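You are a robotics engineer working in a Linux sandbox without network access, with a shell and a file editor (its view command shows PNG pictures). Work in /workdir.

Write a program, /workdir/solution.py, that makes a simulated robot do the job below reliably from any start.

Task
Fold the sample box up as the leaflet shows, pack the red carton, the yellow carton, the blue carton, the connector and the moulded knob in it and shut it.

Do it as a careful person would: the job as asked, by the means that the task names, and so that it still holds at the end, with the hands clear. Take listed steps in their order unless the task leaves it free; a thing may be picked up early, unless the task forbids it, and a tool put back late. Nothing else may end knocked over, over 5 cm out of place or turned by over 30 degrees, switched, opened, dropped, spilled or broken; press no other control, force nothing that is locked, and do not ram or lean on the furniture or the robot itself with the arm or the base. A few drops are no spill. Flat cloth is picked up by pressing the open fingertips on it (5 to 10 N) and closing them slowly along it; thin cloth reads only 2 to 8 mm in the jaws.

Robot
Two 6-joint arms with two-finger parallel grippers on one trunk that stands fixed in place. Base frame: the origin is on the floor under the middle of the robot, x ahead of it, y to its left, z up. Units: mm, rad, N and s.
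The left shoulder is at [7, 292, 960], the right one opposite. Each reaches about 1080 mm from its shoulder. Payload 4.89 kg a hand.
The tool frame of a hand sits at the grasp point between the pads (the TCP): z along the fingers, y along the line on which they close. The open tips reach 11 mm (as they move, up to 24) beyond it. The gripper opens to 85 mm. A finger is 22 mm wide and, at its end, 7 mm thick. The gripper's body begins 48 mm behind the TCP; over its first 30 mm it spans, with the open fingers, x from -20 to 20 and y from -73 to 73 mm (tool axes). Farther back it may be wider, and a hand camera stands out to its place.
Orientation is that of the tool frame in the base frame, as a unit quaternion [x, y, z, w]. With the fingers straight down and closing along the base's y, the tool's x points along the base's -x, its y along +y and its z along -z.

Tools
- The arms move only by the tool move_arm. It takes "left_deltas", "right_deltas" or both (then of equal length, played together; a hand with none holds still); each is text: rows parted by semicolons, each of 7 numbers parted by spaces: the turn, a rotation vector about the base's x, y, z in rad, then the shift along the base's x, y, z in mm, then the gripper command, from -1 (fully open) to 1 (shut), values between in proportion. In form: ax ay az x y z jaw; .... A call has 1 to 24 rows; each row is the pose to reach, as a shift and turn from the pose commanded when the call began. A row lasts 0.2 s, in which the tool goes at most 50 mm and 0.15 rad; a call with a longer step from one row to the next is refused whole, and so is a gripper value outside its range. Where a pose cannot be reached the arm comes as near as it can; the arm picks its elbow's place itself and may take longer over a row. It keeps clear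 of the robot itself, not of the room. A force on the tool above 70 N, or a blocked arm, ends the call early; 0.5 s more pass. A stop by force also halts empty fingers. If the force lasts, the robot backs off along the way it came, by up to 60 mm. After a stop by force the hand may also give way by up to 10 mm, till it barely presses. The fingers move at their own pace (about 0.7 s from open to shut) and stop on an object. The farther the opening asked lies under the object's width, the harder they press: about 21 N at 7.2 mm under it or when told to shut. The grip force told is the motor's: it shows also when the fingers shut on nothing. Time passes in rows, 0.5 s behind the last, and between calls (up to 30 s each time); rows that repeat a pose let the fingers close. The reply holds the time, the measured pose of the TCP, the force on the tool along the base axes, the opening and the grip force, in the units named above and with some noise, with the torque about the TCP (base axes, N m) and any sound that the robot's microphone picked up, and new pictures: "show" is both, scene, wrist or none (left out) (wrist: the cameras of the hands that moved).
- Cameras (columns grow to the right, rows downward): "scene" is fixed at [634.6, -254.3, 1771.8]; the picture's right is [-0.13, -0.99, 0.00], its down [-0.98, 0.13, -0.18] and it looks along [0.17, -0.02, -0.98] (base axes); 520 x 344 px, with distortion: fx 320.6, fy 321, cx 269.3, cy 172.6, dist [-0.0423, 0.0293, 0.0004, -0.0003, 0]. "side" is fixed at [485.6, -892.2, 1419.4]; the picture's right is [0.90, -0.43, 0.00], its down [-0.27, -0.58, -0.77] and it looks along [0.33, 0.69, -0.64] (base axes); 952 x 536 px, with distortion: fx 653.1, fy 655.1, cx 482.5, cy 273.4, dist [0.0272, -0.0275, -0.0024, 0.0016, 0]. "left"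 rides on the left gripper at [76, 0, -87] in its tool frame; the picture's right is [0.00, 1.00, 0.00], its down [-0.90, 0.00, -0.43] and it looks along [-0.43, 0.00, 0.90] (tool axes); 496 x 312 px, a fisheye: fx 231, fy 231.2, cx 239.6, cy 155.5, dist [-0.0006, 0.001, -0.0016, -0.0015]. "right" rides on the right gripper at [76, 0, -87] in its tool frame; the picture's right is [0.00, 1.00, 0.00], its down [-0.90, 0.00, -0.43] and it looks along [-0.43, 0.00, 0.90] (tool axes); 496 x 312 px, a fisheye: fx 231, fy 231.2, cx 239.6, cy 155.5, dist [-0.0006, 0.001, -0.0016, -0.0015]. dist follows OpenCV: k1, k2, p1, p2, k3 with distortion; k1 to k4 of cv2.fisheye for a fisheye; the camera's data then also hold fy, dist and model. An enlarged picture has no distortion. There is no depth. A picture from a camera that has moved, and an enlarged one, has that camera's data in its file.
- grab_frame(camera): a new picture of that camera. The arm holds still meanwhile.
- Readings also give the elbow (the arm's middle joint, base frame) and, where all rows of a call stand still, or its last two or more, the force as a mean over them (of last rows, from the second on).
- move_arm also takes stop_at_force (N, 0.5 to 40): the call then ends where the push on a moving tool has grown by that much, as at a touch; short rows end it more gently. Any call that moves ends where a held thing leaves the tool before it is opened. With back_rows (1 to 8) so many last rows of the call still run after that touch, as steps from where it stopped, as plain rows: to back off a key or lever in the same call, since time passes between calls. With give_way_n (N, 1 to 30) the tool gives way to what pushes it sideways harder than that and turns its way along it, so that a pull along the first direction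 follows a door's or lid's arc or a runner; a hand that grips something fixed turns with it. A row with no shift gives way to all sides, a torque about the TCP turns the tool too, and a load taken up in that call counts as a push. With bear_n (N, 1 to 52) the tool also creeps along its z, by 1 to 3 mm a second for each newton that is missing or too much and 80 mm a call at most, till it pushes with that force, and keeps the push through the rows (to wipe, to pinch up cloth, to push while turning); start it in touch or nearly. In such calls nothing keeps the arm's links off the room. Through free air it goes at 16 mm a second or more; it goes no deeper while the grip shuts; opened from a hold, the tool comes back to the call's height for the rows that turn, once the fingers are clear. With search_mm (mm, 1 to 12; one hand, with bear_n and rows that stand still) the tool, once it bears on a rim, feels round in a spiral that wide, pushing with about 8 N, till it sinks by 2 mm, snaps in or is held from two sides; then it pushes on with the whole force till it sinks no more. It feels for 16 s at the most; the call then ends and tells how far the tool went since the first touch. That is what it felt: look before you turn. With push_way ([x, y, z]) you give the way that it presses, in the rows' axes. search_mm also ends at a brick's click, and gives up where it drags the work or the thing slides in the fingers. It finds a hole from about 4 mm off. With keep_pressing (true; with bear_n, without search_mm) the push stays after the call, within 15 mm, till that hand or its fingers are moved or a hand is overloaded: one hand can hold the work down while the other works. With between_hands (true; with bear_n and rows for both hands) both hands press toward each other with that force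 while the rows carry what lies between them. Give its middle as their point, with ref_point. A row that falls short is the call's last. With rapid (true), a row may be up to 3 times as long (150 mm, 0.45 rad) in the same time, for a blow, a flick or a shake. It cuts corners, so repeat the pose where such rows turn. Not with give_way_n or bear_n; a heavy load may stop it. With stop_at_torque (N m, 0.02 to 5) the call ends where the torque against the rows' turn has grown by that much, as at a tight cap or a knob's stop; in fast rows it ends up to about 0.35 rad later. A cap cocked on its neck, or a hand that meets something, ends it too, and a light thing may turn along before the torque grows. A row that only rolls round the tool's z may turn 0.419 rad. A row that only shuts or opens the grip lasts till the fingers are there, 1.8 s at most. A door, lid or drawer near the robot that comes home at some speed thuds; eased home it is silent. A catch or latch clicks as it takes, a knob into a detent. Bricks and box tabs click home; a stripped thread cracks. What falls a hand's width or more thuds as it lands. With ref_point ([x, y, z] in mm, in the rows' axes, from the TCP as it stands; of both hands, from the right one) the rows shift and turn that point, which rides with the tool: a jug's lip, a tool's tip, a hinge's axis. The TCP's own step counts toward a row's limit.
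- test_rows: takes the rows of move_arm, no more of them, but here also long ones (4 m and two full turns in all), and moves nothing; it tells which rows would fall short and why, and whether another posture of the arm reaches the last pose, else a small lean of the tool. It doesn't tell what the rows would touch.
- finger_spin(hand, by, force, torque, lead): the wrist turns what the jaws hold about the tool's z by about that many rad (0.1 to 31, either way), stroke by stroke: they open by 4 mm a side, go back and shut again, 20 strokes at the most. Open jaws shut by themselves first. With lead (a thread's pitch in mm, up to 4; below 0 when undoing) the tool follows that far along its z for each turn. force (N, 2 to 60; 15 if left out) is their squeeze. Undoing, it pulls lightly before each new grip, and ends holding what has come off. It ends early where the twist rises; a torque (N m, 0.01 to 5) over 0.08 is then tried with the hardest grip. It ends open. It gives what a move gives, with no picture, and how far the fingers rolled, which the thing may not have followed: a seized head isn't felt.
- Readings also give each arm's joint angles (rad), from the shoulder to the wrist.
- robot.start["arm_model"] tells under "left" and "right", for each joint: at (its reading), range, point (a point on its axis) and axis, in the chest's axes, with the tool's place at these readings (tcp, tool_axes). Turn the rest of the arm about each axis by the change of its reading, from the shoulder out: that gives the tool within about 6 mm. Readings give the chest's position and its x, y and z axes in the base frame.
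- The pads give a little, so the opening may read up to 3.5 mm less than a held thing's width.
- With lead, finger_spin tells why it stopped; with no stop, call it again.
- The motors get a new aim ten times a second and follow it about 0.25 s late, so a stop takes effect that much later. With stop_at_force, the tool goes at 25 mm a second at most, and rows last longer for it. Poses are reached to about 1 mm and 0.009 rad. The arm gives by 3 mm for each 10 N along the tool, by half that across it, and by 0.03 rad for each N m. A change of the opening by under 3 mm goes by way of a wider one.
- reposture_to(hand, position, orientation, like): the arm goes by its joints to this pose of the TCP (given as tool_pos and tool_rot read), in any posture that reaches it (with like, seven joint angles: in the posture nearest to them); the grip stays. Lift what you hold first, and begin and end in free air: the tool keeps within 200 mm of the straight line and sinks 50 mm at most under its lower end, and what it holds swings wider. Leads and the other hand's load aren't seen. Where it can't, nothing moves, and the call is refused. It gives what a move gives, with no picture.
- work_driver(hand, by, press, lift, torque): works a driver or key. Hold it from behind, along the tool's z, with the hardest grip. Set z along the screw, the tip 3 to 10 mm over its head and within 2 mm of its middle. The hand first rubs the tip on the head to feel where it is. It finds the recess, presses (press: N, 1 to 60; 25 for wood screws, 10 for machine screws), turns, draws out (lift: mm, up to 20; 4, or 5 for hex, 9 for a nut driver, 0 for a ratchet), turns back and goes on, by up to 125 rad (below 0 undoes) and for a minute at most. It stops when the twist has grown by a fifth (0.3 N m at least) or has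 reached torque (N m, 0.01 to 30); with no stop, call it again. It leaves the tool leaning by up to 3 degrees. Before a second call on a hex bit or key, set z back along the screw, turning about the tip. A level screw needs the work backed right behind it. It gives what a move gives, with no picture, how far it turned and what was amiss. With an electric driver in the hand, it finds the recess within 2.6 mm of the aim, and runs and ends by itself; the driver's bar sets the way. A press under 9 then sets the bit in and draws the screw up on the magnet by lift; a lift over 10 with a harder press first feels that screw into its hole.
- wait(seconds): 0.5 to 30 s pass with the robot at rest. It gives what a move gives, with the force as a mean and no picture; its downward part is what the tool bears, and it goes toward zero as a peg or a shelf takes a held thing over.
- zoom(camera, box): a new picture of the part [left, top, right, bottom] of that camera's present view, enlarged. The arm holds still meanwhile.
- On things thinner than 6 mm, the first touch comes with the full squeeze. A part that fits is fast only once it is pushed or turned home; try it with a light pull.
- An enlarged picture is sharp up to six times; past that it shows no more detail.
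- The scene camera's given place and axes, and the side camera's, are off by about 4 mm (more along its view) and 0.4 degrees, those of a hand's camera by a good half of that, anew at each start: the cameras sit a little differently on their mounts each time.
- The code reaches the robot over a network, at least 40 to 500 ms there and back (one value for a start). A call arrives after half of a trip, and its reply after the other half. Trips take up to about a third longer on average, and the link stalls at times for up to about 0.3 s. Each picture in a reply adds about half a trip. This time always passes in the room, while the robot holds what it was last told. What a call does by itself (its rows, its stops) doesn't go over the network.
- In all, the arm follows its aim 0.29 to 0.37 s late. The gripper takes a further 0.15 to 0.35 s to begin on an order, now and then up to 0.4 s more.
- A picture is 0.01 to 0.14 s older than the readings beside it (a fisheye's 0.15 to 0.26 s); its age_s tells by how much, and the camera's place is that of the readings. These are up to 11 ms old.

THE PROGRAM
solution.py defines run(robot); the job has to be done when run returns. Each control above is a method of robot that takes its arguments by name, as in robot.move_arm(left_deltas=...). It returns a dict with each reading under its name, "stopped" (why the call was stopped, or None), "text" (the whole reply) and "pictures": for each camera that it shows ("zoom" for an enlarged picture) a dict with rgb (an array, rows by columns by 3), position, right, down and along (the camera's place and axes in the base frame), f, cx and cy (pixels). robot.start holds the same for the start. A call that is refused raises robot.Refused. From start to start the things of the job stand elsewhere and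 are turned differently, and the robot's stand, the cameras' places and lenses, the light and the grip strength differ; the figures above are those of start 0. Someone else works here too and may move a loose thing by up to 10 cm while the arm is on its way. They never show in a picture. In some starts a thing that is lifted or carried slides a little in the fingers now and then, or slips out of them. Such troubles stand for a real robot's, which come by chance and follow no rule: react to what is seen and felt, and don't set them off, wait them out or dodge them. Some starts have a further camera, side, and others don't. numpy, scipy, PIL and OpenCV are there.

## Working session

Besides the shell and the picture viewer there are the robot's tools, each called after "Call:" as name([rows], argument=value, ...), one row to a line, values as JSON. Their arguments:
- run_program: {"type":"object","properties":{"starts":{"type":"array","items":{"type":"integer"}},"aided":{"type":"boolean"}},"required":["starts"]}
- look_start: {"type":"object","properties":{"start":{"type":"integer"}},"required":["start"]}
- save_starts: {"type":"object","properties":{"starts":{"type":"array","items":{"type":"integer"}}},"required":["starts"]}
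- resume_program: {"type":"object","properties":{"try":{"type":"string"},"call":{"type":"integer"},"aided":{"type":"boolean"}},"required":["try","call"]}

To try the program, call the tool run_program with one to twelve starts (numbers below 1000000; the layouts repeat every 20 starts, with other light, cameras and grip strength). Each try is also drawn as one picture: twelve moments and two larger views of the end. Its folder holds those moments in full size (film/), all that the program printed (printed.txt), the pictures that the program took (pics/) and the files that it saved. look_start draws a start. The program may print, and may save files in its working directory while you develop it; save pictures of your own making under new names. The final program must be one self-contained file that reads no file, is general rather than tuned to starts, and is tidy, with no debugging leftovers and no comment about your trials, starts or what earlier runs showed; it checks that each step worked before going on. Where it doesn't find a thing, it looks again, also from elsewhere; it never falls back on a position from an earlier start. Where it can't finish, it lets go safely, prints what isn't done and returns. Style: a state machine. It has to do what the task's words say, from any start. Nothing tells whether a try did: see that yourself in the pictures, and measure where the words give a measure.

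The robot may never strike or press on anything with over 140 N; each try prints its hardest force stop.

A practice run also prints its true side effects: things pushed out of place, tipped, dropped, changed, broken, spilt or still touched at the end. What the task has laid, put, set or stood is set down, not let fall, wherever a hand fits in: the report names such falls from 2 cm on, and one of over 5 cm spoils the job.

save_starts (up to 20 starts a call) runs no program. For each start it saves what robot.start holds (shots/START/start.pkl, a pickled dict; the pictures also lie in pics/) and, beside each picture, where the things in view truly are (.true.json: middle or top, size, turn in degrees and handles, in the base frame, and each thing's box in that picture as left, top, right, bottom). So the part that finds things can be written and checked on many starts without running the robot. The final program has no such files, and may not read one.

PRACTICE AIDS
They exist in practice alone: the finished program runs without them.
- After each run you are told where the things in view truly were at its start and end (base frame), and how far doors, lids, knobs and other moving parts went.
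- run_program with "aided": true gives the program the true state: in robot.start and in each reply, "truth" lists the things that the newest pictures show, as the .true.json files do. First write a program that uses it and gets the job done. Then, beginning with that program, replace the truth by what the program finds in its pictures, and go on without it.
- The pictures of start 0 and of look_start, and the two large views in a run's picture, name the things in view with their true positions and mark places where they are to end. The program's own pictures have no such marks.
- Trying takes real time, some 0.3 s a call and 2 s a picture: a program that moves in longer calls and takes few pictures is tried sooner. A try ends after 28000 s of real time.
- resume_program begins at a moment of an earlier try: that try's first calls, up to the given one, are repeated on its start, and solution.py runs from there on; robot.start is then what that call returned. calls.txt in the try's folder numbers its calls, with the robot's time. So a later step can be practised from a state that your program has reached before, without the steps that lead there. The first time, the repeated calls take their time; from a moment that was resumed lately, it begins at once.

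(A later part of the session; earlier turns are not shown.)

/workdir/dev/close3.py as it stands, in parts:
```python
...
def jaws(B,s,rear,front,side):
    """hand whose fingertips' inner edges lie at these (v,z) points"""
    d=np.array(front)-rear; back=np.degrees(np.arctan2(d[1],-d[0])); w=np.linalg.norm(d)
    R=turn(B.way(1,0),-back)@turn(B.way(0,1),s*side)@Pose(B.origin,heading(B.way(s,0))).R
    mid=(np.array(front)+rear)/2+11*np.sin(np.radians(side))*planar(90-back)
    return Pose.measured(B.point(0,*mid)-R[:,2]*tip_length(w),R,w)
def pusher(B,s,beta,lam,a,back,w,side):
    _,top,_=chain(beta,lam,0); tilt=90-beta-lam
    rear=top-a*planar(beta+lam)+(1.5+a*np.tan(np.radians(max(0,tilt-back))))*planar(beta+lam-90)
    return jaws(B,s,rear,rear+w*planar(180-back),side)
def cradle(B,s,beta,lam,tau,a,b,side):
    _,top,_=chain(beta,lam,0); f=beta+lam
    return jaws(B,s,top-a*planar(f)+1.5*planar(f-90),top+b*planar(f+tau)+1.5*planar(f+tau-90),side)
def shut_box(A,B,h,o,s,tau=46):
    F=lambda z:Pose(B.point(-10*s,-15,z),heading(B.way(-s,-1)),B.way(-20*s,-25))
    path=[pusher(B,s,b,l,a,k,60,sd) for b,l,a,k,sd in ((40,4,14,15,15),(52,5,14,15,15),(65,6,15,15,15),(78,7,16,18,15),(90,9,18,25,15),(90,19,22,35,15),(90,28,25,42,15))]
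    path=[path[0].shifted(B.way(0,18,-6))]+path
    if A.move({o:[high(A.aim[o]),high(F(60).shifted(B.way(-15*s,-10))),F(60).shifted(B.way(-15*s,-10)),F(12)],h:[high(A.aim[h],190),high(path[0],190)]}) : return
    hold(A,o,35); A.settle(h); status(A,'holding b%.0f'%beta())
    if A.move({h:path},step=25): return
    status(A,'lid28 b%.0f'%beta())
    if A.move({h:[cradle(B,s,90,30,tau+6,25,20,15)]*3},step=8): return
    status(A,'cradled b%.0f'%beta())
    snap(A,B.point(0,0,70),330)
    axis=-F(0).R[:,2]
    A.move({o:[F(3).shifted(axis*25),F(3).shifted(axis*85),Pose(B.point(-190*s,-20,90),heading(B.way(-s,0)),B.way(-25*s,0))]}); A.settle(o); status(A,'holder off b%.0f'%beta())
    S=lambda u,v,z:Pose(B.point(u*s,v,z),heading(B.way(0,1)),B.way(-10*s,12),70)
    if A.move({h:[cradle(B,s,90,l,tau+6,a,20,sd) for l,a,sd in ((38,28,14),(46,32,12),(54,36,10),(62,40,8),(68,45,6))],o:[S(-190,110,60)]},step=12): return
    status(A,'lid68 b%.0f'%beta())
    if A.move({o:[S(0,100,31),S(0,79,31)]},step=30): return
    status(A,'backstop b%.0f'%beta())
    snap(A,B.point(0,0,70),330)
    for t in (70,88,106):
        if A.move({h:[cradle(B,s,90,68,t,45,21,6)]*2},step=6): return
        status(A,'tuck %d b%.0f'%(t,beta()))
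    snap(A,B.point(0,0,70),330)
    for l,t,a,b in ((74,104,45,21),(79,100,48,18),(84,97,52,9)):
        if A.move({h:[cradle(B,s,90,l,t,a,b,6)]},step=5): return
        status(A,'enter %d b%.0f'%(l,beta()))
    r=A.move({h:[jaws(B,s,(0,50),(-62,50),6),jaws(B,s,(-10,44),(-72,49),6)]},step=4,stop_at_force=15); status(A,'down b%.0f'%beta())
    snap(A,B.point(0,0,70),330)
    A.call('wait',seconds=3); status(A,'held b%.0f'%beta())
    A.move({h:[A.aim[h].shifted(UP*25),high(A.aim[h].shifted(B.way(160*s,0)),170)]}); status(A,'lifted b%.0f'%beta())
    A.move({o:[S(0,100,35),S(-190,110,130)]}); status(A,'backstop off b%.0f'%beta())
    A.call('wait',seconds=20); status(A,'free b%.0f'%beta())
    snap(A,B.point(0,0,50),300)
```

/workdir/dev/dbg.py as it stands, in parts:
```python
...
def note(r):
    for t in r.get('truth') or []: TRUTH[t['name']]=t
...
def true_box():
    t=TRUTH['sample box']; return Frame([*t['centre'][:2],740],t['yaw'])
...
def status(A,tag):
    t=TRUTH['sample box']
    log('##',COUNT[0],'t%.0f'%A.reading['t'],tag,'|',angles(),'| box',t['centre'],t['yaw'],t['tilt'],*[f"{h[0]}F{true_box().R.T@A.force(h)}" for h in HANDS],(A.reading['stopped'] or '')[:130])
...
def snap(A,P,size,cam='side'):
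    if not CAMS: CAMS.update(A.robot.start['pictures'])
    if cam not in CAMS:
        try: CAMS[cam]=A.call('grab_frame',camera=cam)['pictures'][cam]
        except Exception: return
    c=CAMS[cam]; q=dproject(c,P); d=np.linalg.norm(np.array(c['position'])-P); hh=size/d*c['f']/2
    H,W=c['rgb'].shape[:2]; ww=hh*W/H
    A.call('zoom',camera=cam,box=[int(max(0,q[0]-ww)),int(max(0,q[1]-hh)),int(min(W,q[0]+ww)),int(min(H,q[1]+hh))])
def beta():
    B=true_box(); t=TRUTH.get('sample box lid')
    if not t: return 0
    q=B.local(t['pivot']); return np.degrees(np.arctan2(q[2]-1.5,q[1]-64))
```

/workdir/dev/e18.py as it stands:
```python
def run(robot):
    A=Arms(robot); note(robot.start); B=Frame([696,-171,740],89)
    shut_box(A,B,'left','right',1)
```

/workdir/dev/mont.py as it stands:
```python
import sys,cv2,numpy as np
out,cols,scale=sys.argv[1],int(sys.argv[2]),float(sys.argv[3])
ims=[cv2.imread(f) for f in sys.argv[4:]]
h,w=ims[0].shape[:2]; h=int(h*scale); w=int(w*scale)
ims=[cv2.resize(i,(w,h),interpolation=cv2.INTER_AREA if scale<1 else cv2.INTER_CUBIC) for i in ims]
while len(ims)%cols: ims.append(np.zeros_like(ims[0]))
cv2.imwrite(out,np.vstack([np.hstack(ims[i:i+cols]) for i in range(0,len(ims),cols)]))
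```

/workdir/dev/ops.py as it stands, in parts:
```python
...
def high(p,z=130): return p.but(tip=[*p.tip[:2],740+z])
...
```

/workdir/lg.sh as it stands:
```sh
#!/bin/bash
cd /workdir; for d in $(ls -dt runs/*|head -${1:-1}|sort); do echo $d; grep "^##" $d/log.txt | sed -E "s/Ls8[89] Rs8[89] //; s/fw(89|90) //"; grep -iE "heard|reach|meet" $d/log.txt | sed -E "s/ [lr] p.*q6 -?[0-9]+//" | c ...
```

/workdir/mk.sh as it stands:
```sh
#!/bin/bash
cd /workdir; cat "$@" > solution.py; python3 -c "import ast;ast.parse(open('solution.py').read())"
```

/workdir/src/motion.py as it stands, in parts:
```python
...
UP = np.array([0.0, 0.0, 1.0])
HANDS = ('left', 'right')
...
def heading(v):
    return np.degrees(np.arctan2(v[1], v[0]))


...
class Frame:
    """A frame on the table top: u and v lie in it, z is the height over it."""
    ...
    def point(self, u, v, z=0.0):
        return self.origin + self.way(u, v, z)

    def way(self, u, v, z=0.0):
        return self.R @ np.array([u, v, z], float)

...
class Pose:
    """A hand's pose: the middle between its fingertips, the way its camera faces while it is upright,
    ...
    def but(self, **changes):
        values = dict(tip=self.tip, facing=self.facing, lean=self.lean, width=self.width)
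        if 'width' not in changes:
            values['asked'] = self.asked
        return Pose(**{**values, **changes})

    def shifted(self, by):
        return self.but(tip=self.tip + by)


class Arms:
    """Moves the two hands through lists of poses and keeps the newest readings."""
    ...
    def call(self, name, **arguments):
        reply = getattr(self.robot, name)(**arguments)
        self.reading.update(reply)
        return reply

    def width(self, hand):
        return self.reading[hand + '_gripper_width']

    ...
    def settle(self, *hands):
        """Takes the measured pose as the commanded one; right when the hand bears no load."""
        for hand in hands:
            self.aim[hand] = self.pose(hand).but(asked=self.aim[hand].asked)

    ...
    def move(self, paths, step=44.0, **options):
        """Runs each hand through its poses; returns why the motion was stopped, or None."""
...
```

Call:
resume_program(try="030_start8", call=89, aided=true)

```text
start 8: the program ran to its end; ended at 306 s after 24 calls; force stops 0; side effects: none; picture: runs/032_start8/film.png
truly, at the start (base frame, mm): sample box middle [744.0, -184.0, 741.0], turned -94.0 degrees; red carton middle [942.0, -517.0, 748.0], turned -93.0 degrees; sample box inside top [745.0, -184.0, 743.0], turned -94.0 degrees; yellow carton middle [650.0, -349.0, 748.0], turned -66.0 degrees; blue carton middle [853.0, -366.0, 748.0], turned -17.0 degrees; connector middle [943.0, -33.0, 748.0], turned 4.0 degrees; moulded knob middle [761.0, 34.0, 748.0], turned 83.0 degrees; sample box left front ear middle [665.0, -71.0, 741.0], turned to -0.0 degrees (shut 90.0, open 0.0); sample box right front ear middle [650.0, -285.0, 741.0], turned to -0.0 degrees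 (shut 90.0, open 0.0); sample box left side middle [752.0, -77.0, 741.0], turned to 0.0 degrees (shut 90.0, open 0.0); sample box inner wall middle [612.0, -175.0, 741.0], turned to 0.0 degrees (shut 90.0, open 0.0); sample box wall top middle [635.0, -176.0, 741.0], turned to -0.0 degrees (shut 90.0, open 0.0); sample box right side middle [736.0, -291.0, 741.0], turned to 0.0 degrees (shut 90.0, open 0.0); sample box front wall middle [659.0, -178.0, 741.0], turned to -0.0 degrees (shut 90.0, open 0.0); sample box right back ear middle [820.0, -297.0, 741.0], turned to 0.0 degrees (shut 90.0, open 0.0); sample box left back ear middle [835.0, -84.0, 741.0], turned to 0.0 degrees (shut 90.0, open 0.0)
truly, at the end (base frame, mm): sample box middle [831.0, -119.0, 741.0], turned 84.0 degrees; red carton middle [942.0, -517.0, 748.0], turned -93.0 degrees; sample box inside top [829.0, -118.0, 743.0], turned 84.0 degrees; yellow carton middle [650.0, -349.0, 748.0], turned -66.0 degrees; blue carton middle [853.0, -366.0, 748.0], turned -17.0 degrees; connector middle [943.0, -33.0, 748.0], turned 4.0 degrees; moulded knob middle [761.0, 34.0, 748.0], turned 83.0 degrees; sample box lid flap middle [725.0, -107.0, 891.0], turned to 90.3 degrees (shut 90.0, open 0.0); sample box lid middle [725.0, -108.0, 830.0], turned to 24.6 degrees (shut 90.0, open 0.0); sample box right lid wing middle [747.0, -22.0, 836.0], turned to 69.2 degrees (shut 90.0, open 0.0); sample box left lid wing middle [730.0, -193.0, 836.0], turned to 79.2 degrees (shut 90.0, open 0.0); sample box back wall middle [754.0, -111.0, 757.0], turned to 49.6 degrees (shut 90.0, open 0.0); sample box right back ear middle [775.0, -48.0, 763.0], turned to 84.9 degrees (shut 90.0, open 0.0); sample box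 left back ear middle [762.0, -176.0, 763.0], turned to 85.1 degrees (shut 90.0, open 0.0); sample box right side middle [840.0, -32.0, 762.0], turned to 88.1 degrees (shut 90.0, open 0.0); sample box left side middle [822.0, -205.0, 762.0], turned to 88.4 degrees (shut 90.0, open 0.0)
truly, parts that move: sample box left front ear turns from 90 (shut) to 0 (open) degrees: -0 at the start, -0 to 89.9 on the way, 89.9 at the end; sample box right front ear turns from 90 (shut) to 0 (open) degrees: -0 at the start, -0 to -0 on the way, -0 at the end; sample box left side turns from 90 (shut) to 0 (open) degrees: 0 at the start, 0 to 88.4 on the way, 88.4 at the end; sample box inner wall turns from 90 (shut) to 0 (open) degrees: 0 at the start, 0 to 100.6 on the way, 100.5 at the end; sample box wall top turns from 90 (shut) to 0 (open) degrees: -0 at the start, -0 to 81.4 on the way, 78.2 at the end; sample box right side turns from 90 (shut) to 0 (open) degrees: 0 at the start, 0 to 88.4 on the way, 88.1 at the end; sample box front wall turns from 90 (shut) to 0 (open) degrees: -0 at the start, -0 to 89.4 on the way, 89.4 at the end; sample box right back ear turns from 90 (shut) to 0 (open) degrees: 0 at the start, 0 to 90.3 on the way, 84.9 at the end
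```

```bash
cd /workdir; ./lg.sh
```

```text
runs/032_start8
## 2 t247 holding b38 | LF90 LB83 wt80 iw99 bw38 tk47 Lw79 | box [696.0, -170.0, 745.0] 89.0 3 lF[-0.4 -0.4  0.1] rF[-2.1  1.5 33.9] 
## 3 t251 lid28 b94 | LF90 LB90 wt81 iw98 bw91 lid22 tk47 Lw79 | box [696.0, -170.0, 745.0] 89.0 3 lF[-0.5  0.7  0.9] rF[-0.9  1.1 33.3] 
## 4 t252 cradled b92 | LF90 LB90 wt81 iw98 bw91 lid25 tk60 Lw79 | box [696.0, -170.0, 744.0] 89.0 3 lF[-1.2  1.6  2. ] rF[-1.2  0.6 34. ] 
## 7 t256 holder off b90 | LF90 LB90 RB90 wt81 iw98 bw91 lid22 tk66 Lw79 Rw72 | box [706.0, -171.0, 741.0] 86.0 0 lF[0.3 0.5 0.2] rF[0.4 0.7 0.5] 
## 8 t260 lid68 b90 | LF90 LB90 RB90 wt81 iw98 bw91 lid46 tk124 Lw80 Rw71 | box [728.0, -171.0, 741.0] 85.0 0 lF[-0.6  1.9  6.6] rF[0.2 0.1 0. ] 
## 9 t262 backstop b90 | LF90 LB90 RB90 wt81 iw98 bw91 lid46 tk124 Lw80 Rw71 | box [728.0, -171.0, 741.0] 85.0 0 lF[-0.8  1.8  7.8] rF[ 1.3 -0.7 -0.1] 
## 11 t265 tuck 70 b91 | LF90 LB90 RB90 wt81 iw98 bw91 lid46 tk132 Lw80 Rw70 | box [730.0, -171.0, 741.0] 85.0 0 lF[-1.6  2.2  5.6] rF[ 0.1 -0.8  0.2] 
## 12 t266 tuck 88 b90 | LF90 LB90 RB90 wt81 iw98 bw90 lid46 tk139 Lw79 Rw71 | box [730.0, -171.0, 741.0] 85.0 0 lF[-0.8 -2.1 10.6] rF[-0.2 -0.  -0.3] 
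## 13 t268 tuck 106 b90 | LF90 LB90 RB90 wt81 iw98 bw90 lid46 tk154 Lw80 Rw70 | box [730.0, -171.0, 741.0] 85.0 0 lF[-0.3  0.9 16.2] rF[ 0.6 -0.7  0. ] 
## 15 t271 enter 74 b90 | LF90 LB90 RB90 wt81 iw98 bw90 lid46 tk160 Lw80 Rw70 | box [733.0, -170.0, 741.0] 86.0 0 lF[-3.8  2.7 27.4] rF[ 0.7 -0.2  0.7] 
## 16 t273 enter 79 b90 | LF90 LB90 RB90 wt80 iw99 bw91 lid46 tk154 Lw81 Rw69 | box [735.0, -169.0, 741.0] 86.0 0 lF[ 2.6  8.7 31.4] rF[ 0.7  0.9 -0.1] 
## 17 t275 enter 84 b90 | LF90 LB90 RB90 wt79 iw100 bw91 lid46 tk151 Lw81 Rw69 | box [735.0, -170.0, 741.0] 86.0 0 lF[ 0.3  2.  27.8] rF[-0.3  0.5 -0.1] 
## 18 t277 down b90 | LF90 LB90 RB90 wt79 iw100 bw91 lid46 tk145 Lw81 Rw69 | box [739.0, -170.0, 741.0] 86.0 0 lF[ 2.2  6.8 23.5] rF[0.7 0.  0.5] 
## 20 t281 held b90 | LF90 LB90 RB90 wt78 iw100 bw91 lid46 tk145 Lw81 Rw69 | box [739.0, -170.0, 741.0] 86.0 0 lF[ 1.2  5.4 23.6] rF[ 0.4  1.3 -0.3] 
## 21 t282 lifted b50 | LF90 LB85 RB85 wt78 iw100 bw50 lid25 tk90 Lw79 Rw69 | box [831.0, -119.0, 741.0] 84.0 0 lF[-0.1 -0.3  0.3] rF[0.7 0.7 0.1] stopped in row 5 (left hand): the held thing left the tool; the commanded pose is now the measured one
## 22 t285 backstop off b50 | LF90 LB85 RB85 wt78 iw100 bw50 lid25 tk90 Lw79 Rw69 | box [831.0, -119.0, 741.0] 84.0 0 lF[ 0.1  0.1 -0.5] rF[ 0.7  0.1 -0.6] 
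## 23 t305 free b50 | LF90 LB85 RB85 wt78 iw100 bw50 lid25 tk90 Lw79 Rw69 | box [831.0, -119.0, 741.0] 84.0 0 lF[ 0.5 -0.2 -0.3] rF[ 0.6 -0.2  0.3] 
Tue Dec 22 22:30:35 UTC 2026
```

```bash
cd /workdir; ls runs/032_start8/pics; python3 dev/mont.py /tmp/m.png 2 0.75 $(ls runs/032_start8/pics/*zoom*.png | tail -5 | head -4)
```

```text
128_side.json
128_side.png
129_zoom.json
129_zoom.png
134_zoom.json
134_zoom.png
138_zoom.json
138_zoom.png
144_zoom.json
144_zoom.png
150_zoom.json
150_zoom.png
```

View /tmp/m.png

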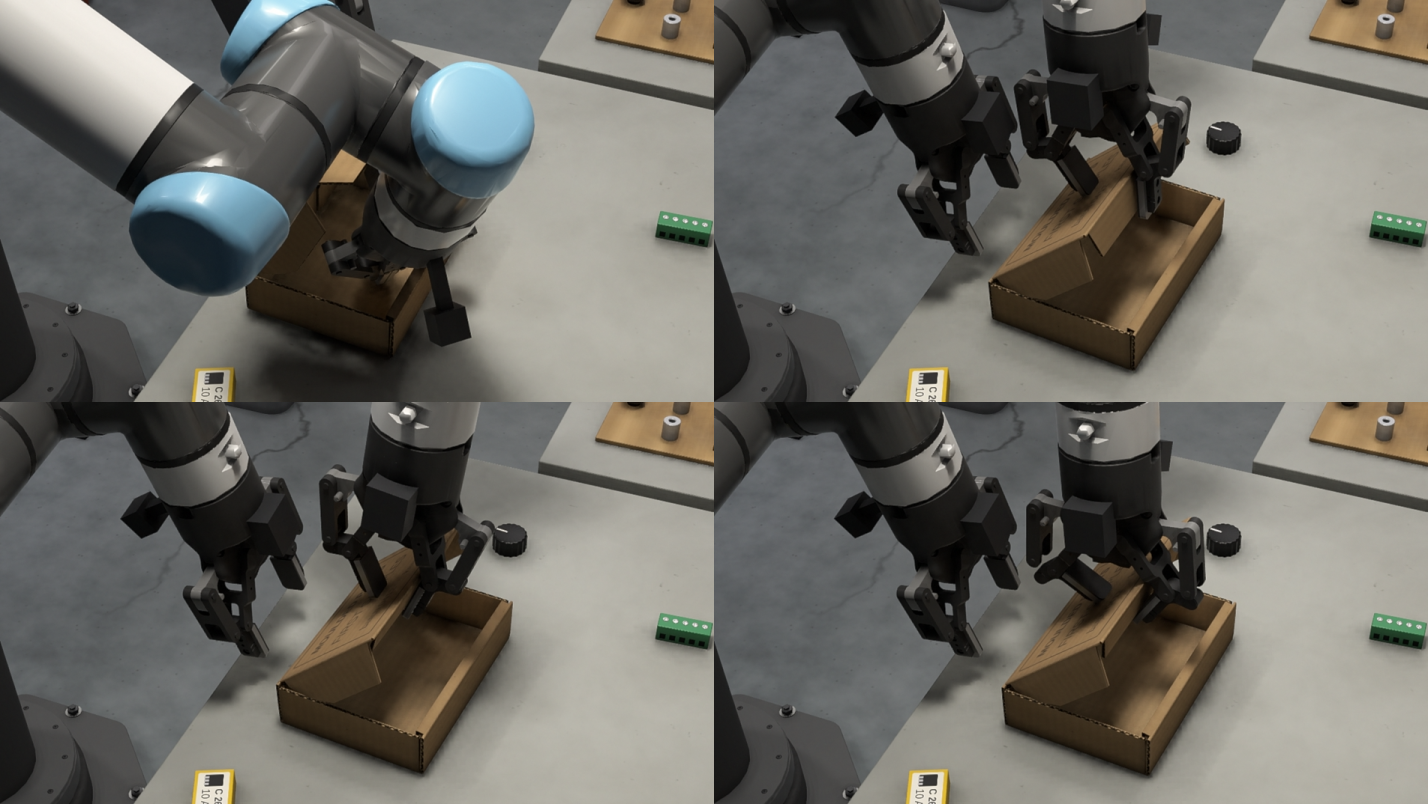

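```bash
cd /workdir; grep -v "^##" runs/032_start8/log.txt | head -9 | cut -c1-200; cat dev/e16.py dev/e17.py; cat dev/e12.py; cat dev/e11.py
```

```text
1 move t 244.9 l p[ 527.8 -170.4  922.8] F[-0.2 -0.2  0.1] w60.4 q6 -52 r p[ 713.4 -183.2  754. ] F[ 0.2 -2.  10. ] w0.2 q6 -138 
2 move t 246.9 r p[ 717.1 -183.4  752.5] F[-1.5 -2.1 33.9] w0.2 q6 -138 
3 move t 251.0 l p[ 693.6 -170.1  892.1] F[-0.7 -0.5  0.9] w60.7 q6 -64 
4 move t 252.4 l p[ 689.3 -169.2  885.5] F[-1.6 -1.2  2. ] w42.3 q6 -62 
7 move t 255.8 r p[ 712.3 -362.7  816.2] F[-0.7  0.4  0.5] w0.2 q6 -107 
8 move t 259.9 l p[ 729.6 -171.2  818.6] F[-1.9 -0.4  6.6] w63.9 q6 -59 r p[ 584.4 -357.1  792.6] F[-0.1  0.2  0. ] w70.8 q6 -12 
9 move t 262.3 r p[ 618.8 -170.7  771.3] F[ 0.8  1.2 -0.1] w70.8 q6 10 
11 move t 264.6 l p[ 727.5 -171.4  819. ] F[-2.3 -1.4  5.6] w61.6 q6 -59 
12 move t 265.8 l p[ 725.2 -171.1  820.5] F[ 2.  -1.  10.6] w56.7 q6 -60 
def run(robot):
    A=Arms(robot); note(robot.start); XF=591; B=true_box(); h='right'
    goal=Frame([XF+165,-170,740],90)
    G=lambda F,z,w,asked=None,tilt=0:Pose(F.point(0,-60.7,z),F.yaw,F.way(0,-tilt),w,asked)
    A.move({'left':[Pose([560,230,960],180)]})
    travel(A,{h:[G(B,60,30)]}); A.settle(h)
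    A.move({h:[G(B,12,30)]+[G(B,12,9,0)]*3}); status(A,'pinched w%.1f'%A.width(h))
    pivot=B.point(0,37); end=goal.point(0,37); path=[G(B,40,9,0,4)]
    for k in np.linspace(0,1,9)[1:]:
        yaw=B.yaw+(wrap(goal.yaw-B.yaw+180)-180)*k; F=Frame(pivot+(end-pivot)*k,yaw); F=Frame(F.point(0,-37),yaw)
        path.append(G(F,40,9,0,4))
    A.move({h:path}); status(A,'turned')
    A.move({h:[G(goal,16,9,0),G(goal,11.5,9,0)]+[G(goal,11.5,30)]*2},step=10); lift(A,h); status(A,'down')
    def holder(B,s): return Pose(B.point(25*s,146,9),B.yaw+90,B.way(25*s,0))
    for h,s,top in (('left',1,135),('right',-1,147)):
        B=true_box()
        pre,arc,post=sweep_path(B.point(81.8*s,193),B.way(s,0),33,top,B.yaw+90)
        travel(A,{OTHER[h]:[holder(B,-s)],h:pre[:1]}); hold(A,OTHER[h],40); A.settle(h)
        A.move({h:pre[1:]+arc})
        A.call('wait',seconds=3); status(A,'wing held')
        A.move({h:arc[::-3][1:4]+[high(arc[::-3][3],70)]}); status(A,'wing free')
        if s==1: lift(A,*HANDS)
    B=true_box()
    pre,arc,post=sweep_path(B.point(-25,225),B.way(0,1),33,115,B.yaw+180,40)
    travel(A,{h:pre[:1]}); A.settle(h)
    A.move({h:pre[1:]+arc})
    A.call('wait',seconds=2); status(A,'tuck held')
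    A.move({h:arc[::-3][1:4]+[high(arc[::-3][3],70)]}); status(A,'tuck free')
    lift(A,*HANDS); status(A,'done')
    A.move({'right':[Pose([560,-400,900],-90)]})
    raise_back(A,true_box(),'left','right',1)
    snap(A,B.point(0,50,30),360)
    shut_box(A,true_box(),'left','right',1)
def run(robot):
    A=Arms(robot); note(robot.start); B=Frame([758,-171,740],90)
    A.move({'left':[Pose([560,230,960],180)]})
    A.move({'right':[A.aim['right'].shifted(B.way(0,72))]},step=15,bear_n=20,push_way=[0,0,-1])
    A.move({'right':[A.aim['right'].shifted(UP*25)]}); A.settle('right'); lift(A,'right'); status(A,'shifted b%.0f'%beta())
    shut_box(A,true_box(),'left','right',1)
def run(robot):
    A=Arms(robot); note(robot.start); B=true_box(); back=B.yaw-90
    G=lambda u,z,w,asked=None:Pose(B.point(u,12,z),back,B.way(-2.5,0),width=w,asked=asked)
    travel(A,{'left':[G(-92,60,32)],'right':[Pose(B.point(60,-150,130),B.yaw)]}); A.settle('left')
    A.move({'left':[G(-92,7,32),G(-86.5,6,3,0),G(-86.5,6,3,0),G(-86.5,6,3,0)]}); status(A,'pinched w%.1f'%A.width('left'))
    hold(A,'left',30); status(A,'holding')
    front(A)
def front(A):
    B=true_box(); h='right'
    out=B.way(0,-1); H=B.point(30,-64); facing=heading(B.way(1,0))
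    P=lambda q,lean=0,w=0,asked=None:Pose(H+out*q[0]+UP*q[1],facing,out*lean,w,asked)
    up=[(touch((0,1.5),a,86,np.interp(a,[0,45],[78,76]),l),l) for a,l in zip(np.linspace(0,90,11),np.linspace(45,30,11))]
    low=up[0][0][1]-4
    travel(A,{h:[P((110,40),45)]}); A.settle(h)
    A.move({h:[P((110,low),45),P((up[0][0][0],low),45)]+[P(*x) for x in up]}); status(A,'up90')
    if TRUTH['sample box front wall']['now']<60: return
    for rng in ((10,20,30,40),(50,60,70,80,90)):
        A.move({h:[P(touch((0,42.5),90+a,45,35,l),l) for a in rng for l in [np.interp(a,[0,70],[30,0])]]},step=8); status(A,'roll %d'%rng[-1])
    def pinch(a,margin,under=0):
        c=np.array([-6.7,42.5])+28*planar(90+a)-1.5*planar(180+a); w=1.5+margin-c[0]
        return P((c[0]+w/2,c[1]),0,w,w-under)
    A.move({h:[pinch(90,8)]*3}); status(A,'open')
    for rng in (((100,6),(112,3),(125,1)),((135,0),(145,0),(155,0)),((165,0),(180,0))):
        A.move({h:[pinch(*x) for x in rng]},step=4,stop_at_force=25); status(A,'pinch %d w%.1f g%.0f'%(rng[-1][0],A.width(h),A.reading[h+'_grip_force']))
    A.move({h:[pinch(180,0,9)]*4}); status(A,'shut w%.1f'%A.width(h))
    g=pinch(180,0,9)
    A.move({h:[g.shifted(-UP*10)]},step=3,stop_at_force=30); status(A,'down')
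    if TRUTH['sample box wall top']['now']<85:
        A.move({'left':[A.aim['left'].but(width=25)]*3}); lift(A,'left'); status(A,'left off')
        T=lambda z:Pose(B.point(-50,-60,z),B.yaw-90,B.way(-30,0))
        travel(A,{'left':[T(60)]}); A.settle('left')
        A.move({'left':[T(30)]},stop_at_force=30); status(A,'top pressed')
        lift(A,'left'); status(A,'left off')
    A.move({h:[A.aim[h].but(width=30)]*3}); status(A,'opened w%.1f'%A.width(h))
    lift(A,h); status(A,'lifted')
    snap(A,B.point(0,-40,30),260)
def run(robot):
    A=Arms(robot); note(robot.start); XF=591
    k={296:0,344:1,399:2}[int(robot.start['pictures']['scene']['f'])]
    STOP,ETOP=[(147,155),(154,160),(160,165)][k]
    B=true_box(); goal=Frame([XF+12,-170,740],-90)
    for k in range(3):
        B=true_box()
        if np.linalg.norm(B.origin-goal.origin)<13 and abs(B.yaw-goal.yaw)<2: break
        P=lambda F:Pose(F.point(0,60,4),F.yaw-90,width=50)
        travel(A,{'right':[P(B).shifted(UP*5)]}); A.settle('right')
        A.move({'right':[P(B)]*3+[P(goal).shifted(0.04*(goal.origin-B.origin))]*2},step=15,bear_n=12,push_way=[0,0,-1])
        A.move({'right':[A.aim['right'].shifted(UP*30)]}); A.settle('right'); status(A,'drag')
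    B=true_box(); back=B.yaw-90
    def holder(s,v=32): return Pose(B.point(-25*s,v,9),back,B.way(-25*s,0))
    def ears(h,s):
        for e in (-1,1):
            B=true_box()
            H=B.point(s*88,e*60.7,0); a,b=B.way(0,e),B.way(-s,0)
            def P(ang,gap=0):
                c,sn=planar(ang); sup=13*abs(c)+12*abs(sn)+1.5+gap
                return Pose(H+(a*c+b*sn)*30-(b*c-a*sn)*sup+UP*18,heading(B.way(s,0)))
            A.move({h:[high(A.aim[h],70),high(P(0,14),70),P(0,14)]+[P(x) for x in np.linspace(0,ETOP,11)]})
            A.call('wait',seconds=2); status(A,'ear held')
            A.move({h:[P(125),P(100),P(75),high(P(75),70)]})
        status(A,'ears free')
    for h,s in (('right',1),('left',-1)):
        B=true_box()
        pre,arc,post=sweep_path(B.point(86.5*s,-47),B.way(s,0),41.5,STOP,back)
        travel(A,{OTHER[h]:[holder(s)],h:pre[:1]}); hold(A,OTHER[h]); A.settle(h)
        A.move({h:pre[1:]+arc})
        A.call('wait',seconds=5); status(A,'side held')
        A.move({h:arc[::-3][1:4]+[high(arc[::-3][3],70)]}); status(A,'side free')
        if s==-1: ears(h,s)
        lift(A,*HANDS)
    B=true_box()
    travel(A,{'left':[holder(1,20)],'right':[Pose(B.point(120,-90,70),B.yaw)]}); hold(A,'left'); A.settle('right')
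    ears('right',1); h='right'
    travel(A,{h:[Pose(B.point(60,-60,130),B.yaw)]})
    A.move({'left':[A.aim['left'].shifted(B.way(0,80))]},step=15,bear_n=20,push_way=[0,0,-1]); status(A,'shifted')
    A.move({'left':[A.aim['left'].shifted(UP*25)]}); A.settle('left'); B=true_box()
    A.move({'left':[holder(1)]}); hold(A,'left'); status(A,'holding')
    front(A)
def front(A):
    B=true_box(); h='right'
    out=B.way(0,-1); H=B.point(35,-64); facing=heading(B.way(1,0))
    P=lambda q,lean=0,w=0,asked=None:Pose(H+out*q[0]+UP*q[1],facing,out*lean,w,asked)
    up=[(touch((0,1.5),a,86,np.interp(a,[0,45],[78,76]),l),l) for a,l in zip(np.linspace(0,90,11),np.linspace(45,30,11))]
    low=up[0][0][1]-4
    travel(A,{h:[P((110,40),45)]}); A.settle(h)
    A.move({h:[P((110,low),45),P((up[0][0][0],low),45)]+[P(*x) for x in up]}); status(A,'up90')
    if TRUTH['sample box front wall']['now']<60: return
    for rng in ((10,20,30,40),(50,60,70,80,90)):
        A.move({h:[P(touch((0,42.5),90+a,45,35,l),l) for a in rng for l in [np.interp(a,[0,70],[30,0])]]},step=8); status(A,'roll %d'%rng[-1])
    def pinch(a,margin,under=0):
        c=np.array([-6.7,42.5])+28*planar(90+a)-1.5*planar(180+a); w=1.5+margin-c[0]
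        return P((c[0]+w/2,c[1]),0,w,w-under)
    A.move({h:[pinch(90,8)]*3}); status(A,'open')
    for rng in (((100,6),(112,3),(125,1)),((135,0),(145,0),(155,0)),((165,0),(180,0))):
        A.move({h:[pinch(*x) for x in rng]},step=4); status(A,'pinch %d w%.1f g%.0f'%(rng[-1][0],A.width(h),A.reading[h+'_grip_force']))
    A.move({h:[pinch(180,0,9)]*4}); status(A,'shut w%.1f'%A.width(h))
    A.move({h:[pinch(180,0).but(width=30)]*3}); status(A,'opened w%.1f'%A.width(h))
    lift(A,h); status(A,'lifted')
    snap(A,B.point(0,-40,30),260)
    A.call('grab_frame',camera='right')
```

```bash
cd /workdir
python3 - <<'E'
s=open('dev/close3.py').read()
i=s.index('def shut_box')
s=s[:i]+'''def shut_box(A,B,h,o,s,tau=46):
    G=lambda z,w,asked=None:Pose(B.point(-49*s,-60,z),heading(B.way(-s,0)),B.way(-45*s,0),w,asked)
    path=[pusher(B,s,b,l,a,k,60,8) for b,l,a,k in ((40,4,14,15),(52,5,14,15),(65,6,15,15),(78,7,16,18),(90,9,18,25),(90,19,24,32),(90,30,30,35))]
    path=[path[0].shifted(B.way(0,18,-6))]+path
    if A.move({o:[high(A.aim[o]),high(G(60,30)),G(60,30)],h:[high(A.aim[h],190),high(path[0],190)]}) : return
    A.settle(*HANDS)
    A.move({o:[G(31,30)]+[G(31,9,0)]*3}); status(A,'pinched w%.1f b%.0f'%(A.width(o),beta()))
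    if A.move({h:path},step=25): return
    status(A,'lid30 b%.0f'%beta())
    for l,a in ((42,36),(52,41),(62,45)):
        r=A.move({h:[cradle(B,s,90,l,tau-8,a,20,4)]},step=8); status(A,'lid%d b%.0f'%(l,beta()))
        if r: return
    snap(A,B.point(0,0,70),330)
    S=lambda u,v,z:Pose(B.point(u*s,v,z),heading(B.way(0,1)),B.way(-10*s,12),70)
    A.move({o:[G(31,24)]*3+[G(45,24).shifted(B.way(-10*s,0)),G(70,24).shifted(B.way(-90*s,0))]}); A.settle(o); status(A,'holder off b%.0f'%beta())
    if A.move({o:[S(-190,0,90),S(-190,110,60),S(0,100,31),S(0,79,31)]}): return
    status(A,'backstop b%.0f'%beta())
    for l,t in ((68,50),(68,70),(68,88),(68,106)):
        if A.move({h:[cradle(B,s,90,l,t,45,21,0)]*2},step=6): return
        status(A,'tuck %d b%.0f'%(t,beta()))
    snap(A,B.point(0,0,70),330)
    for l,t,a,b in ((74,104,45,21),(79,100,48,18),(84,97,52,9)):
        if A.move({h:[cradle(B,s,90,l,t,a,b,0)]},step=5): return
        status(A,'enter %d b%.0f'%(l,beta()))
    r=A.move({h:[jaws(B,s,(0,50),(-62,50),0),jaws(B,s,(-10,44),(-72,49),0)]},step=4,stop_at_force=15); status(A,'down b%.0f'%beta())
    snap(A,B.point(0,0,70),330)
    A.call('wait',seconds=3); status(A,'held b%.0f'%beta())
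    A.move({h:[A.aim[h].shifted(UP*25),high(A.aim[h].shifted(B.way(160*s,0)),170)]}); status(A,'lifted b%.0f'%beta())
    A.move({o:[S(0,100,35),S(-190,110,130)]}); status(A,'backstop off b%.0f'%beta())
    A.call('wait',seconds=20); status(A,'free b%.0f'%beta())
    snap(A,B.point(0,0,50),300)
'''
open('dev/close3.py','w').write(s)
s=open('dev/e16.py').read()
s=s.replace("('left',1,135),('right',-1,147)","('left',1,170),('right',-1,170)").replace("seconds=3); status(A,'wing held')","seconds=4); status(A,'wing held')").replace("shut_box(A,true_box(),'left','right',1)","shut_box(A,true_box(),'right','left',-1)")
open('dev/e19.py','w').write(s)
E
./mk.sh src/motion.py dev/dbg.py dev/ops.py dev/close.py dev/close3.py dev/e19.py
```

```text
(no output)
```

Call:
resume_program(try="022_start8", call=53, aided=true)

```text
start 8: the program ran to its end; ended at 263 s after 45 calls; force stops 0; side effects: sb box lid is still touched; sb box flap is still touched; picture: runs/033_start8/film.png
truly, at the start (base frame, mm): sample box middle [744.0, -184.0, 741.0], turned -94.0 degrees; red carton middle [942.0, -517.0, 748.0], turned -93.0 degrees; sample box inside top [745.0, -184.0, 743.0], turned -94.0 degrees; yellow carton middle [650.0, -349.0, 748.0], turned -66.0 degrees; blue carton middle [853.0, -366.0, 748.0], turned -17.0 degrees; connector middle [943.0, -33.0, 748.0], turned 4.0 degrees; moulded knob middle [761.0, 34.0, 748.0], turned 83.0 degrees; sample box left front ear middle [665.0, -71.0, 741.0], turned to -0.0 degrees (shut 90.0, open 0.0); sample box right front ear middle [650.0, -285.0, 741.0], turned to -0.0 degrees (shut 90.0, open 0.0); sample box left side middle [752.0, -77.0, 741.0], turned to 0.0 degrees (shut 90.0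, open 0.0); sample box inner wall middle [612.0, -175.0, 741.0], turned to 0.0 degrees (shut 90.0, open 0.0); sample box wall top middle [635.0, -176.0, 741.0], turned to -0.0 degrees (shut 90.0, open 0.0); sample box right side middle [736.0, -291.0, 741.0], turned to 0.0 degrees (shut 90.0, open 0.0); sample box front wall middle [659.0, -178.0, 741.0], turned to -0.0 degrees (shut 90.0, open 0.0); sample box right back ear middle [820.0, -297.0, 741.0], turned to 0.0 degrees (shut 90.0, open 0.0); sample box left back ear middle [835.0, -84.0, 741.0], turned to 0.0 degrees (shut 90.0, open 0.0)
truly, at the end (base frame, mm): sample box middle [763.0, -173.0, 741.0], turned 94.0 degrees; red carton middle [942.0, -517.0, 748.0], turned -93.0 degrees; sample box inside top [761.0, -173.0, 743.0], turned 94.0 degrees; yellow carton middle [650.0, -349.0, 748.0], turned -66.0 degrees; blue carton middle [853.0, -366.0, 748.0], turned -17.0 degrees; connector middle [943.0, -33.0, 748.0], turned 4.0 degrees; moulded knob middle [761.0, 34.0, 748.0], turned 83.0 degrees; sample box lid flap middle [815.0, -170.0, 837.0], turned to 53.3 degrees (shut 90.0, open 0.0); sample box back wall middle [699.0, -177.0, 762.0], turned to 90.6 degrees (shut 90.0, open 0.0); sample box lid middle [750.0, -174.0, 813.0], turned to 58.6 degrees (shut 90.0, open 0.0); sample box right back ear middle [698.0, -113.0, 763.0], turned to 90.0 degrees (shut 90.0, open 0.0); sample box wall top middle [824.0, -169.0, 783.0], turned to 76.4 degrees (shut 90.0, open 0.0); sample box left back ear middle [706.0, -241.0, 763.0], turned to 90.0 degrees (shut 90.0, open 0.0); sample box inner wall middle [820.0, -169.0, 764.0], turned to 102.3 degrees (shut 90.0, open 0.0); sample box front wall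 middle [827.0, -169.0, 762.0], turned to 89.5 degrees (shut 90.0, open 0.0); sample box left lid wing middle [765.0, -255.0, 801.0], turned to 90.8 degrees (shut 90.0, open 0.0)
truly, parts that move: sample box left front ear turns from 90 (shut) to 0 (open) degrees: -0 at the start, -0 to 89.8 on the way, 89.5 at the end; sample box right front ear turns from 90 (shut) to 0 (open) degrees: -0 at the start, -0 to 89.7 on the way, 89.5 at the end; sample box left side turns from 90 (shut) to 0 (open) degrees: 0 at the start, 0 to 88.7 on the way, 88.2 at the end; sample box inner wall turns from 90 (shut) to 0 (open) degrees: 0 at the start, 0 to 102.4 on the way, 102.3 at the end; sample box wall top turns from 90 (shut) to 0 (open) degrees: -0 at the start, -0 to 80.6 on the way, 76.4 at the end; sample box right side turns from 90 (shut) to 0 (open) degrees: 0 at the start, 0 to 88.7 on the way, 88.3 at the end; sample box front wall turns from 90 (shut) to 0 (open) degrees: -0 at the start, -0 to 89.7 on the way, 89.5 at the end; sample box right back ear turns from 90 (shut) to 0 (open) degrees: 0 at the start, 0 to 90 on the way, 90 at the end
```

```bash
cd /workdir; ./lg.sh
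```

```text
runs/033_start8
## 3 t150 pinched w9.4 | RF90 LB80 RB80 wt80 iw100 | box [686.0, -179.0, 742.0] -93.0 0 lF[-0.4  0.1 -0.2] rF[ 0.6 -0.2  0.2] 
## 5 t157 turned | RF90 LB80 RB80 wt80 iw100 | box [755.0, -172.0, 775.0] 90.0 4 lF[ 0.2 -0.3  0.9] rF[ 0.5  0.1 -0.3] 
## 7 t160 down | RF90 LB80 RB80 wt78 iw100 | box [756.0, -172.0, 742.0] 90.0 0 lF[-0.3  0.3 -0.6] rF[0.8 0.4 0. ] 
## 11 t177 wing held | RF90 LB80 RB80 wt78 iw100 Rw157 | box [756.0, -172.0, 742.0] 90.0 0 lF[4.3 1.  3.4] rF[-0.1  9.7 40.1] 
## 12 t180 wing free | RF90 LB80 RB80 wt78 iw100 Rw91 | box [756.0, -172.0, 742.0] 90.0 0 lF[ 0.7 -0.4  0. ] rF[-0.   8.7 39.5] 
## 17 t196 wing held | RF90 LB80 RB80 wt78 iw100 Lw157 Rw91 | box [756.0, -173.0, 742.0] 90.0 0 lF[ 5.1  9.3 40. ] rF[-3.8 -0.6  2.7] 
## 18 t199 wing free | RF90 LB80 RB80 wt78 iw100 Lw91 Rw91 | box [757.0, -173.0, 742.0] 90.0 0 lF[ 4.7  9.2 38.2] rF[0.5 0.  1. ] 
## 21 t211 tuck held | RF90 LB80 RB80 wt78 iw100 tk107 Lw91 Rw91 | box [757.0, -173.0, 742.0] 90.0 0 lF[ 3.3  5.7 38.2] rF[-1.   3.3  0. ] 
## 22 t213 tuck free | RF90 LB80 RB80 wt78 iw100 tk46 Lw91 Rw91 | box [757.0, -173.0, 742.0] 90.0 0 lF[ 2.7  7.3 40.6] rF[-0.2  0.1 -0.1] 
## 23 t214 done | RF90 LB80 RB80 wt78 iw100 tk46 Lw91 Rw91 | box [756.0, -172.0, 742.0] 90.0 0 lF[0.8 0.1 0.1] rF[0.5 0.1 0.3] 
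## 28 t227 back 4 b12 | RF90 LB80 RB80 wt78 iw100 bw13 lid9 tk46 Lw91 Rw91 | box [757.0, -172.0, 741.0] 90.0 0 lF[ 1.   0.7 -0.8] rF[-0.3 11.2 40.2] 
## 29 t229 back 8 b42 | RF90 LB84 RB84 wt78 iw100 bw42 lid8 tk46 Lw91 Rw91 | box [758.0, -171.0, 741.0] 90.0 0 lF[ 0.1  3.3 -0.3] rF[-0.7 10.1 40.4] 
## 30 t231 back 14 b86 | RF90 LB89 RB89 wt78 iw100 bw86 lid6 tk46 Lw91 Rw91 | box [758.0, -171.0, 741.0] 90.0 0 lF[-1.4  2.  -1.1] rF[-0.4  9.1 40.5] 
## 31 t235 back held b86 | RF90 LB89 RB89 wt78 iw100 bw86 lid5 tk46 Lw91 Rw91 | box [759.0, -171.0, 741.0] 90.0 0 lF[0.4 1.1 0.5] rF[-1.   7.7 39.9] 
## 32 t236 back free b86 | RF90 LB84 RB89 wt78 iw100 bw41 lid5 tk46 Lw91 Rw91 | box [759.0, -171.0, 741.0] 90.0 0 lF[ 0.4 -0.5 -0.3] rF[-0.9  6.9 40. ] 
## 37 t244 pinched w9.5 b41 | LF90 RF90 LB84 RB84 wt78 iw102 bw41 tk47 Lw91 Rw91 | box [757.0, -171.0, 742.0] 90.0 0 lF[-0.2  0.1  0.9] rF[ 0.6  0.4 -0.3] 
## 38 t248 lid30 b90 | LF90 RF90 LB84 RB84 wt78 iw102 bw41 lid28 tk47 Lw91 Rw91 | box [757.0, -171.0, 741.0] 90.0 0 lF[ 1.1 -1.7 -0.2] rF[-0.   0.9  0.4] 
## 39 t250 lid42 b90 | LF90 RF90 LB84 RB84 wt78 iw102 bw41 lid40 tk47 Lw91 Rw91 | box [757.0, -172.0, 741.0] 90.0 0 lF[-1.3 -1.2  1.2] rF[-0.4  1.7  1.1] 
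## 40 t251 lid52 b91 | LF90 RF90 LB84 RB84 wt78 iw102 bw41 lid50 tk47 Lw91 Rw107 | box [757.0, -171.0, 741.0] 90.0 0 lF[-0.1 -0.5  2.8] rF[-0.7  1.1  3.8] 
## 41 t253 lid62 b91 | LF90 RF90 LB84 RB84 wt78 iw102 bw41 lid59 tk47 Lw91 Rw120 | box [757.0, -171.0, 741.0] 90.0 0 lF[-0.1 -1.1  2.3] rF[1.6 1.5 2.9] 
## 43 t256 holder off b91 | LF90 RF90 LB84 RB84 wt76 iw102 bw41 lid60 tk47 Lw91 Rw91 | box [757.0, -173.0, 741.0] 94.0 0 lF[ 0.1 -0.1 -0.2] rF[0.2 0.2 0.4] 
## 44 t261 backstop b90 | LF90 RF90 LB90 RB90 wt76 iw102 bw91 lid58 tk48 Lw91 Rw91 | box [762.0, -174.0, 741.0] 94.0 0 lF[1.9 6.8 0.2] rF[-2.6 -6.7  1.1] 
45 move t 262.6  right hand out of reach, approached as far as the arm can: row 1 (row 1: the arm would meet the other arm; short by 4.0 mm and 0.052 rad)
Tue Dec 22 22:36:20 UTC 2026
```

```bash
cd /workdir
tail -8 runs/033_start8/calls.txt | cut -c1-120; python3 dev/mont.py /tmp/m.png 2 0.75 $(ls runs/033_start8/pics/*zoom*.png | tail -1) $(ls runs/033_start8/film/*side* | tail -1); ls runs/033_start8/film
```

```text
91 248.2 s move_arm
92 249.7 s move_arm
93 251.1 s move_arm
94 252.6 s move_arm
95 252.8 s zoom
96 255.5 s move_arm
97 260.7 s move_arm
98 262.6 s move_arm
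00_143s.png
01_150s.png
02_159s.png
03_168s.png
04_177s.png
05_187s.png
06_211s.png
07_223s.png
08_235s.png
09_248s.png
10_263s.png
11_263s.pngls: cannot access 'runs/033_start8/film/*side*': No such file or directory
```

```bash
cd /workdir; python3 dev/mont.py /tmp/m.png 2 0.75 $(ls runs/033_start8/pics/*zoom*.png | tail -1) runs/033_start8/film/11_263s.png
```

```text
(no output)
```

View /tmp/m.png

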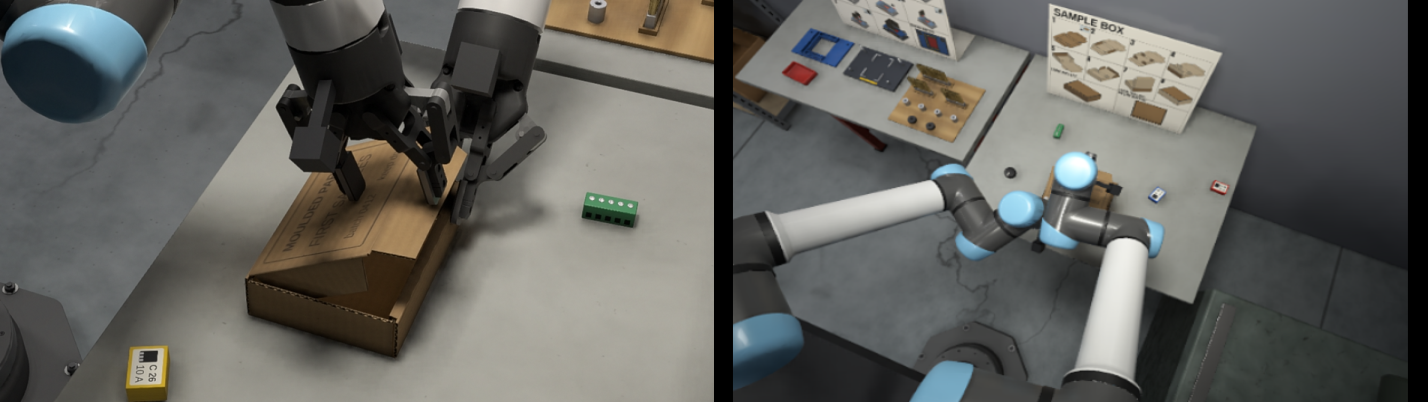

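```bash
cd /workdir; python3 - <<'E'
s=open('dev/close3.py').read()
i=s.index('def shut_box')
s=s[:i]+'''def shut_box(A,B,h,o,s,tau=46,pinched=False):
    G=lambda z,w,asked=None:Pose(B.point(-49*s,-60,z),heading(B.way(-s,0)),B.way(-45*s,0),w,asked)
    path=[pusher(B,s,b,l,a,k,60,8) for b,l,a,k in ((40,4,14,15),(52,5,14,15),(65,6,15,15),(78,7,16,18),(90,9,18,25),(90,19,24,32),(90,30,30,35))]
    path=[path[0].shifted(B.way(0,18,-6))]+path
    if not pinched:
        if A.move({o:[high(A.aim[o]),high(G(60,30)),G(60,30)],h:[high(A.aim[h],190),high(path[0],190)]}) : return
        A.settle(*HANDS)
        A.move({o:[G(31,30)]+[G(31,9,0)]*3}); status(A,'pinched w%.1f b%.0f'%(A.width(o),beta()))
    else: A.aim[o]=A.aim[o].but(width=9,asked=0)
    if A.move({h:path+[cradle(B,s,90,42,tau-8,36,20,4),cradle(B,s,90,43,tau+4,36,16,4)]},step=25): return
    status(A,'lid43 b%.0f'%beta())
    S=lambda u,v,z:Pose(B.point(u*s,v,z),heading(B.way(0,1)),B.way(0,32),70)
    A.move({o:[G(31,20)]*3+[G(45,20).shifted(B.way(-12*s,0)),G(80,20).shifted(B.way(-90*s,-10))]}); A.settle(o); status(A,'holder off b%.0f'%beta())
    C=Frame(B.point(0,3),B.yaw)
    if A.move({h:[cradle(B,s,90,l,tau+4,a,b,sd) for l,a,b,sd in((48,38,17,4),(53,40,18,3),(58,42,19,2),(63,44,20,1),(68,45,20,0),(68,45,20,0))],o:[S(-200,0,90),S(-200,110,60)]}): return
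    status(A,'lid68 b%.0f'%beta())
    if A.move({o:[S(-20,100,31),S(-20,78,31),S(-20,78,31)]}): return
    status(A,'backstop b%.0f'%beta())
    snap(A,B.point(0,0,70),330)
    for l,t in ((68,70),(68,88),(68,106)):
        if A.move({h:[cradle(C,s,90,l,t,45,21,0)]*2},step=6): return
        status(A,'tuck %d b%.0f'%(t,beta()))
    snap(A,B.point(0,0,70),330)
    for l,t,a,b in ((74,104,45,21),(79,100,48,18),(84,97,52,9)):
        if A.move({h:[cradle(C,s,90,l,t,a,b,0)]},step=5): return
        status(A,'enter %d b%.0f'%(l,beta()))
    r=A.move({h:[jaws(C,s,(0,50),(-62,50),0),jaws(C,s,(-10,44),(-72,49),0)]},step=4,stop_at_force=15); status(A,'down b%.0f'%beta())
    snap(A,B.point(0,0,70),330)
    A.call('wait',seconds=3); status(A,'held b%.0f'%beta())
    A.move({h:[A.aim[h].shifted(UP*25),high(A.aim[h].shifted(B.way(160*s,0)),170)]}); status(A,'lifted b%.0f'%beta())
    A.move({o:[S(-20,100,35),S(-200,110,130)]}); status(A,'backstop off b%.0f'%beta())
    A.call('wait',seconds=20); status(A,'free b%.0f'%beta())
    snap(A,B.point(0,0,50),300)
'''
open('dev/close3.py','w').write(s)
open('dev/e20.py','w').write('''def run(robot):
    A=Arms(robot); note(robot.start)
    shut_box(A,Frame([757,-171,740],90),'right','left',-1,pinched=True)
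''')
E
./mk.sh src/motion.py dev/dbg.py dev/ops.py dev/close.py dev/close3.py dev/e20.py; sed -n 88,92p runs/033_start8/calls.txt
```

```text
88 239.2 s zoom
89 242.7 s move_arm
90 244.3 s move_arm
91 248.2 s move_arm
92 249.7 s move_arm
```

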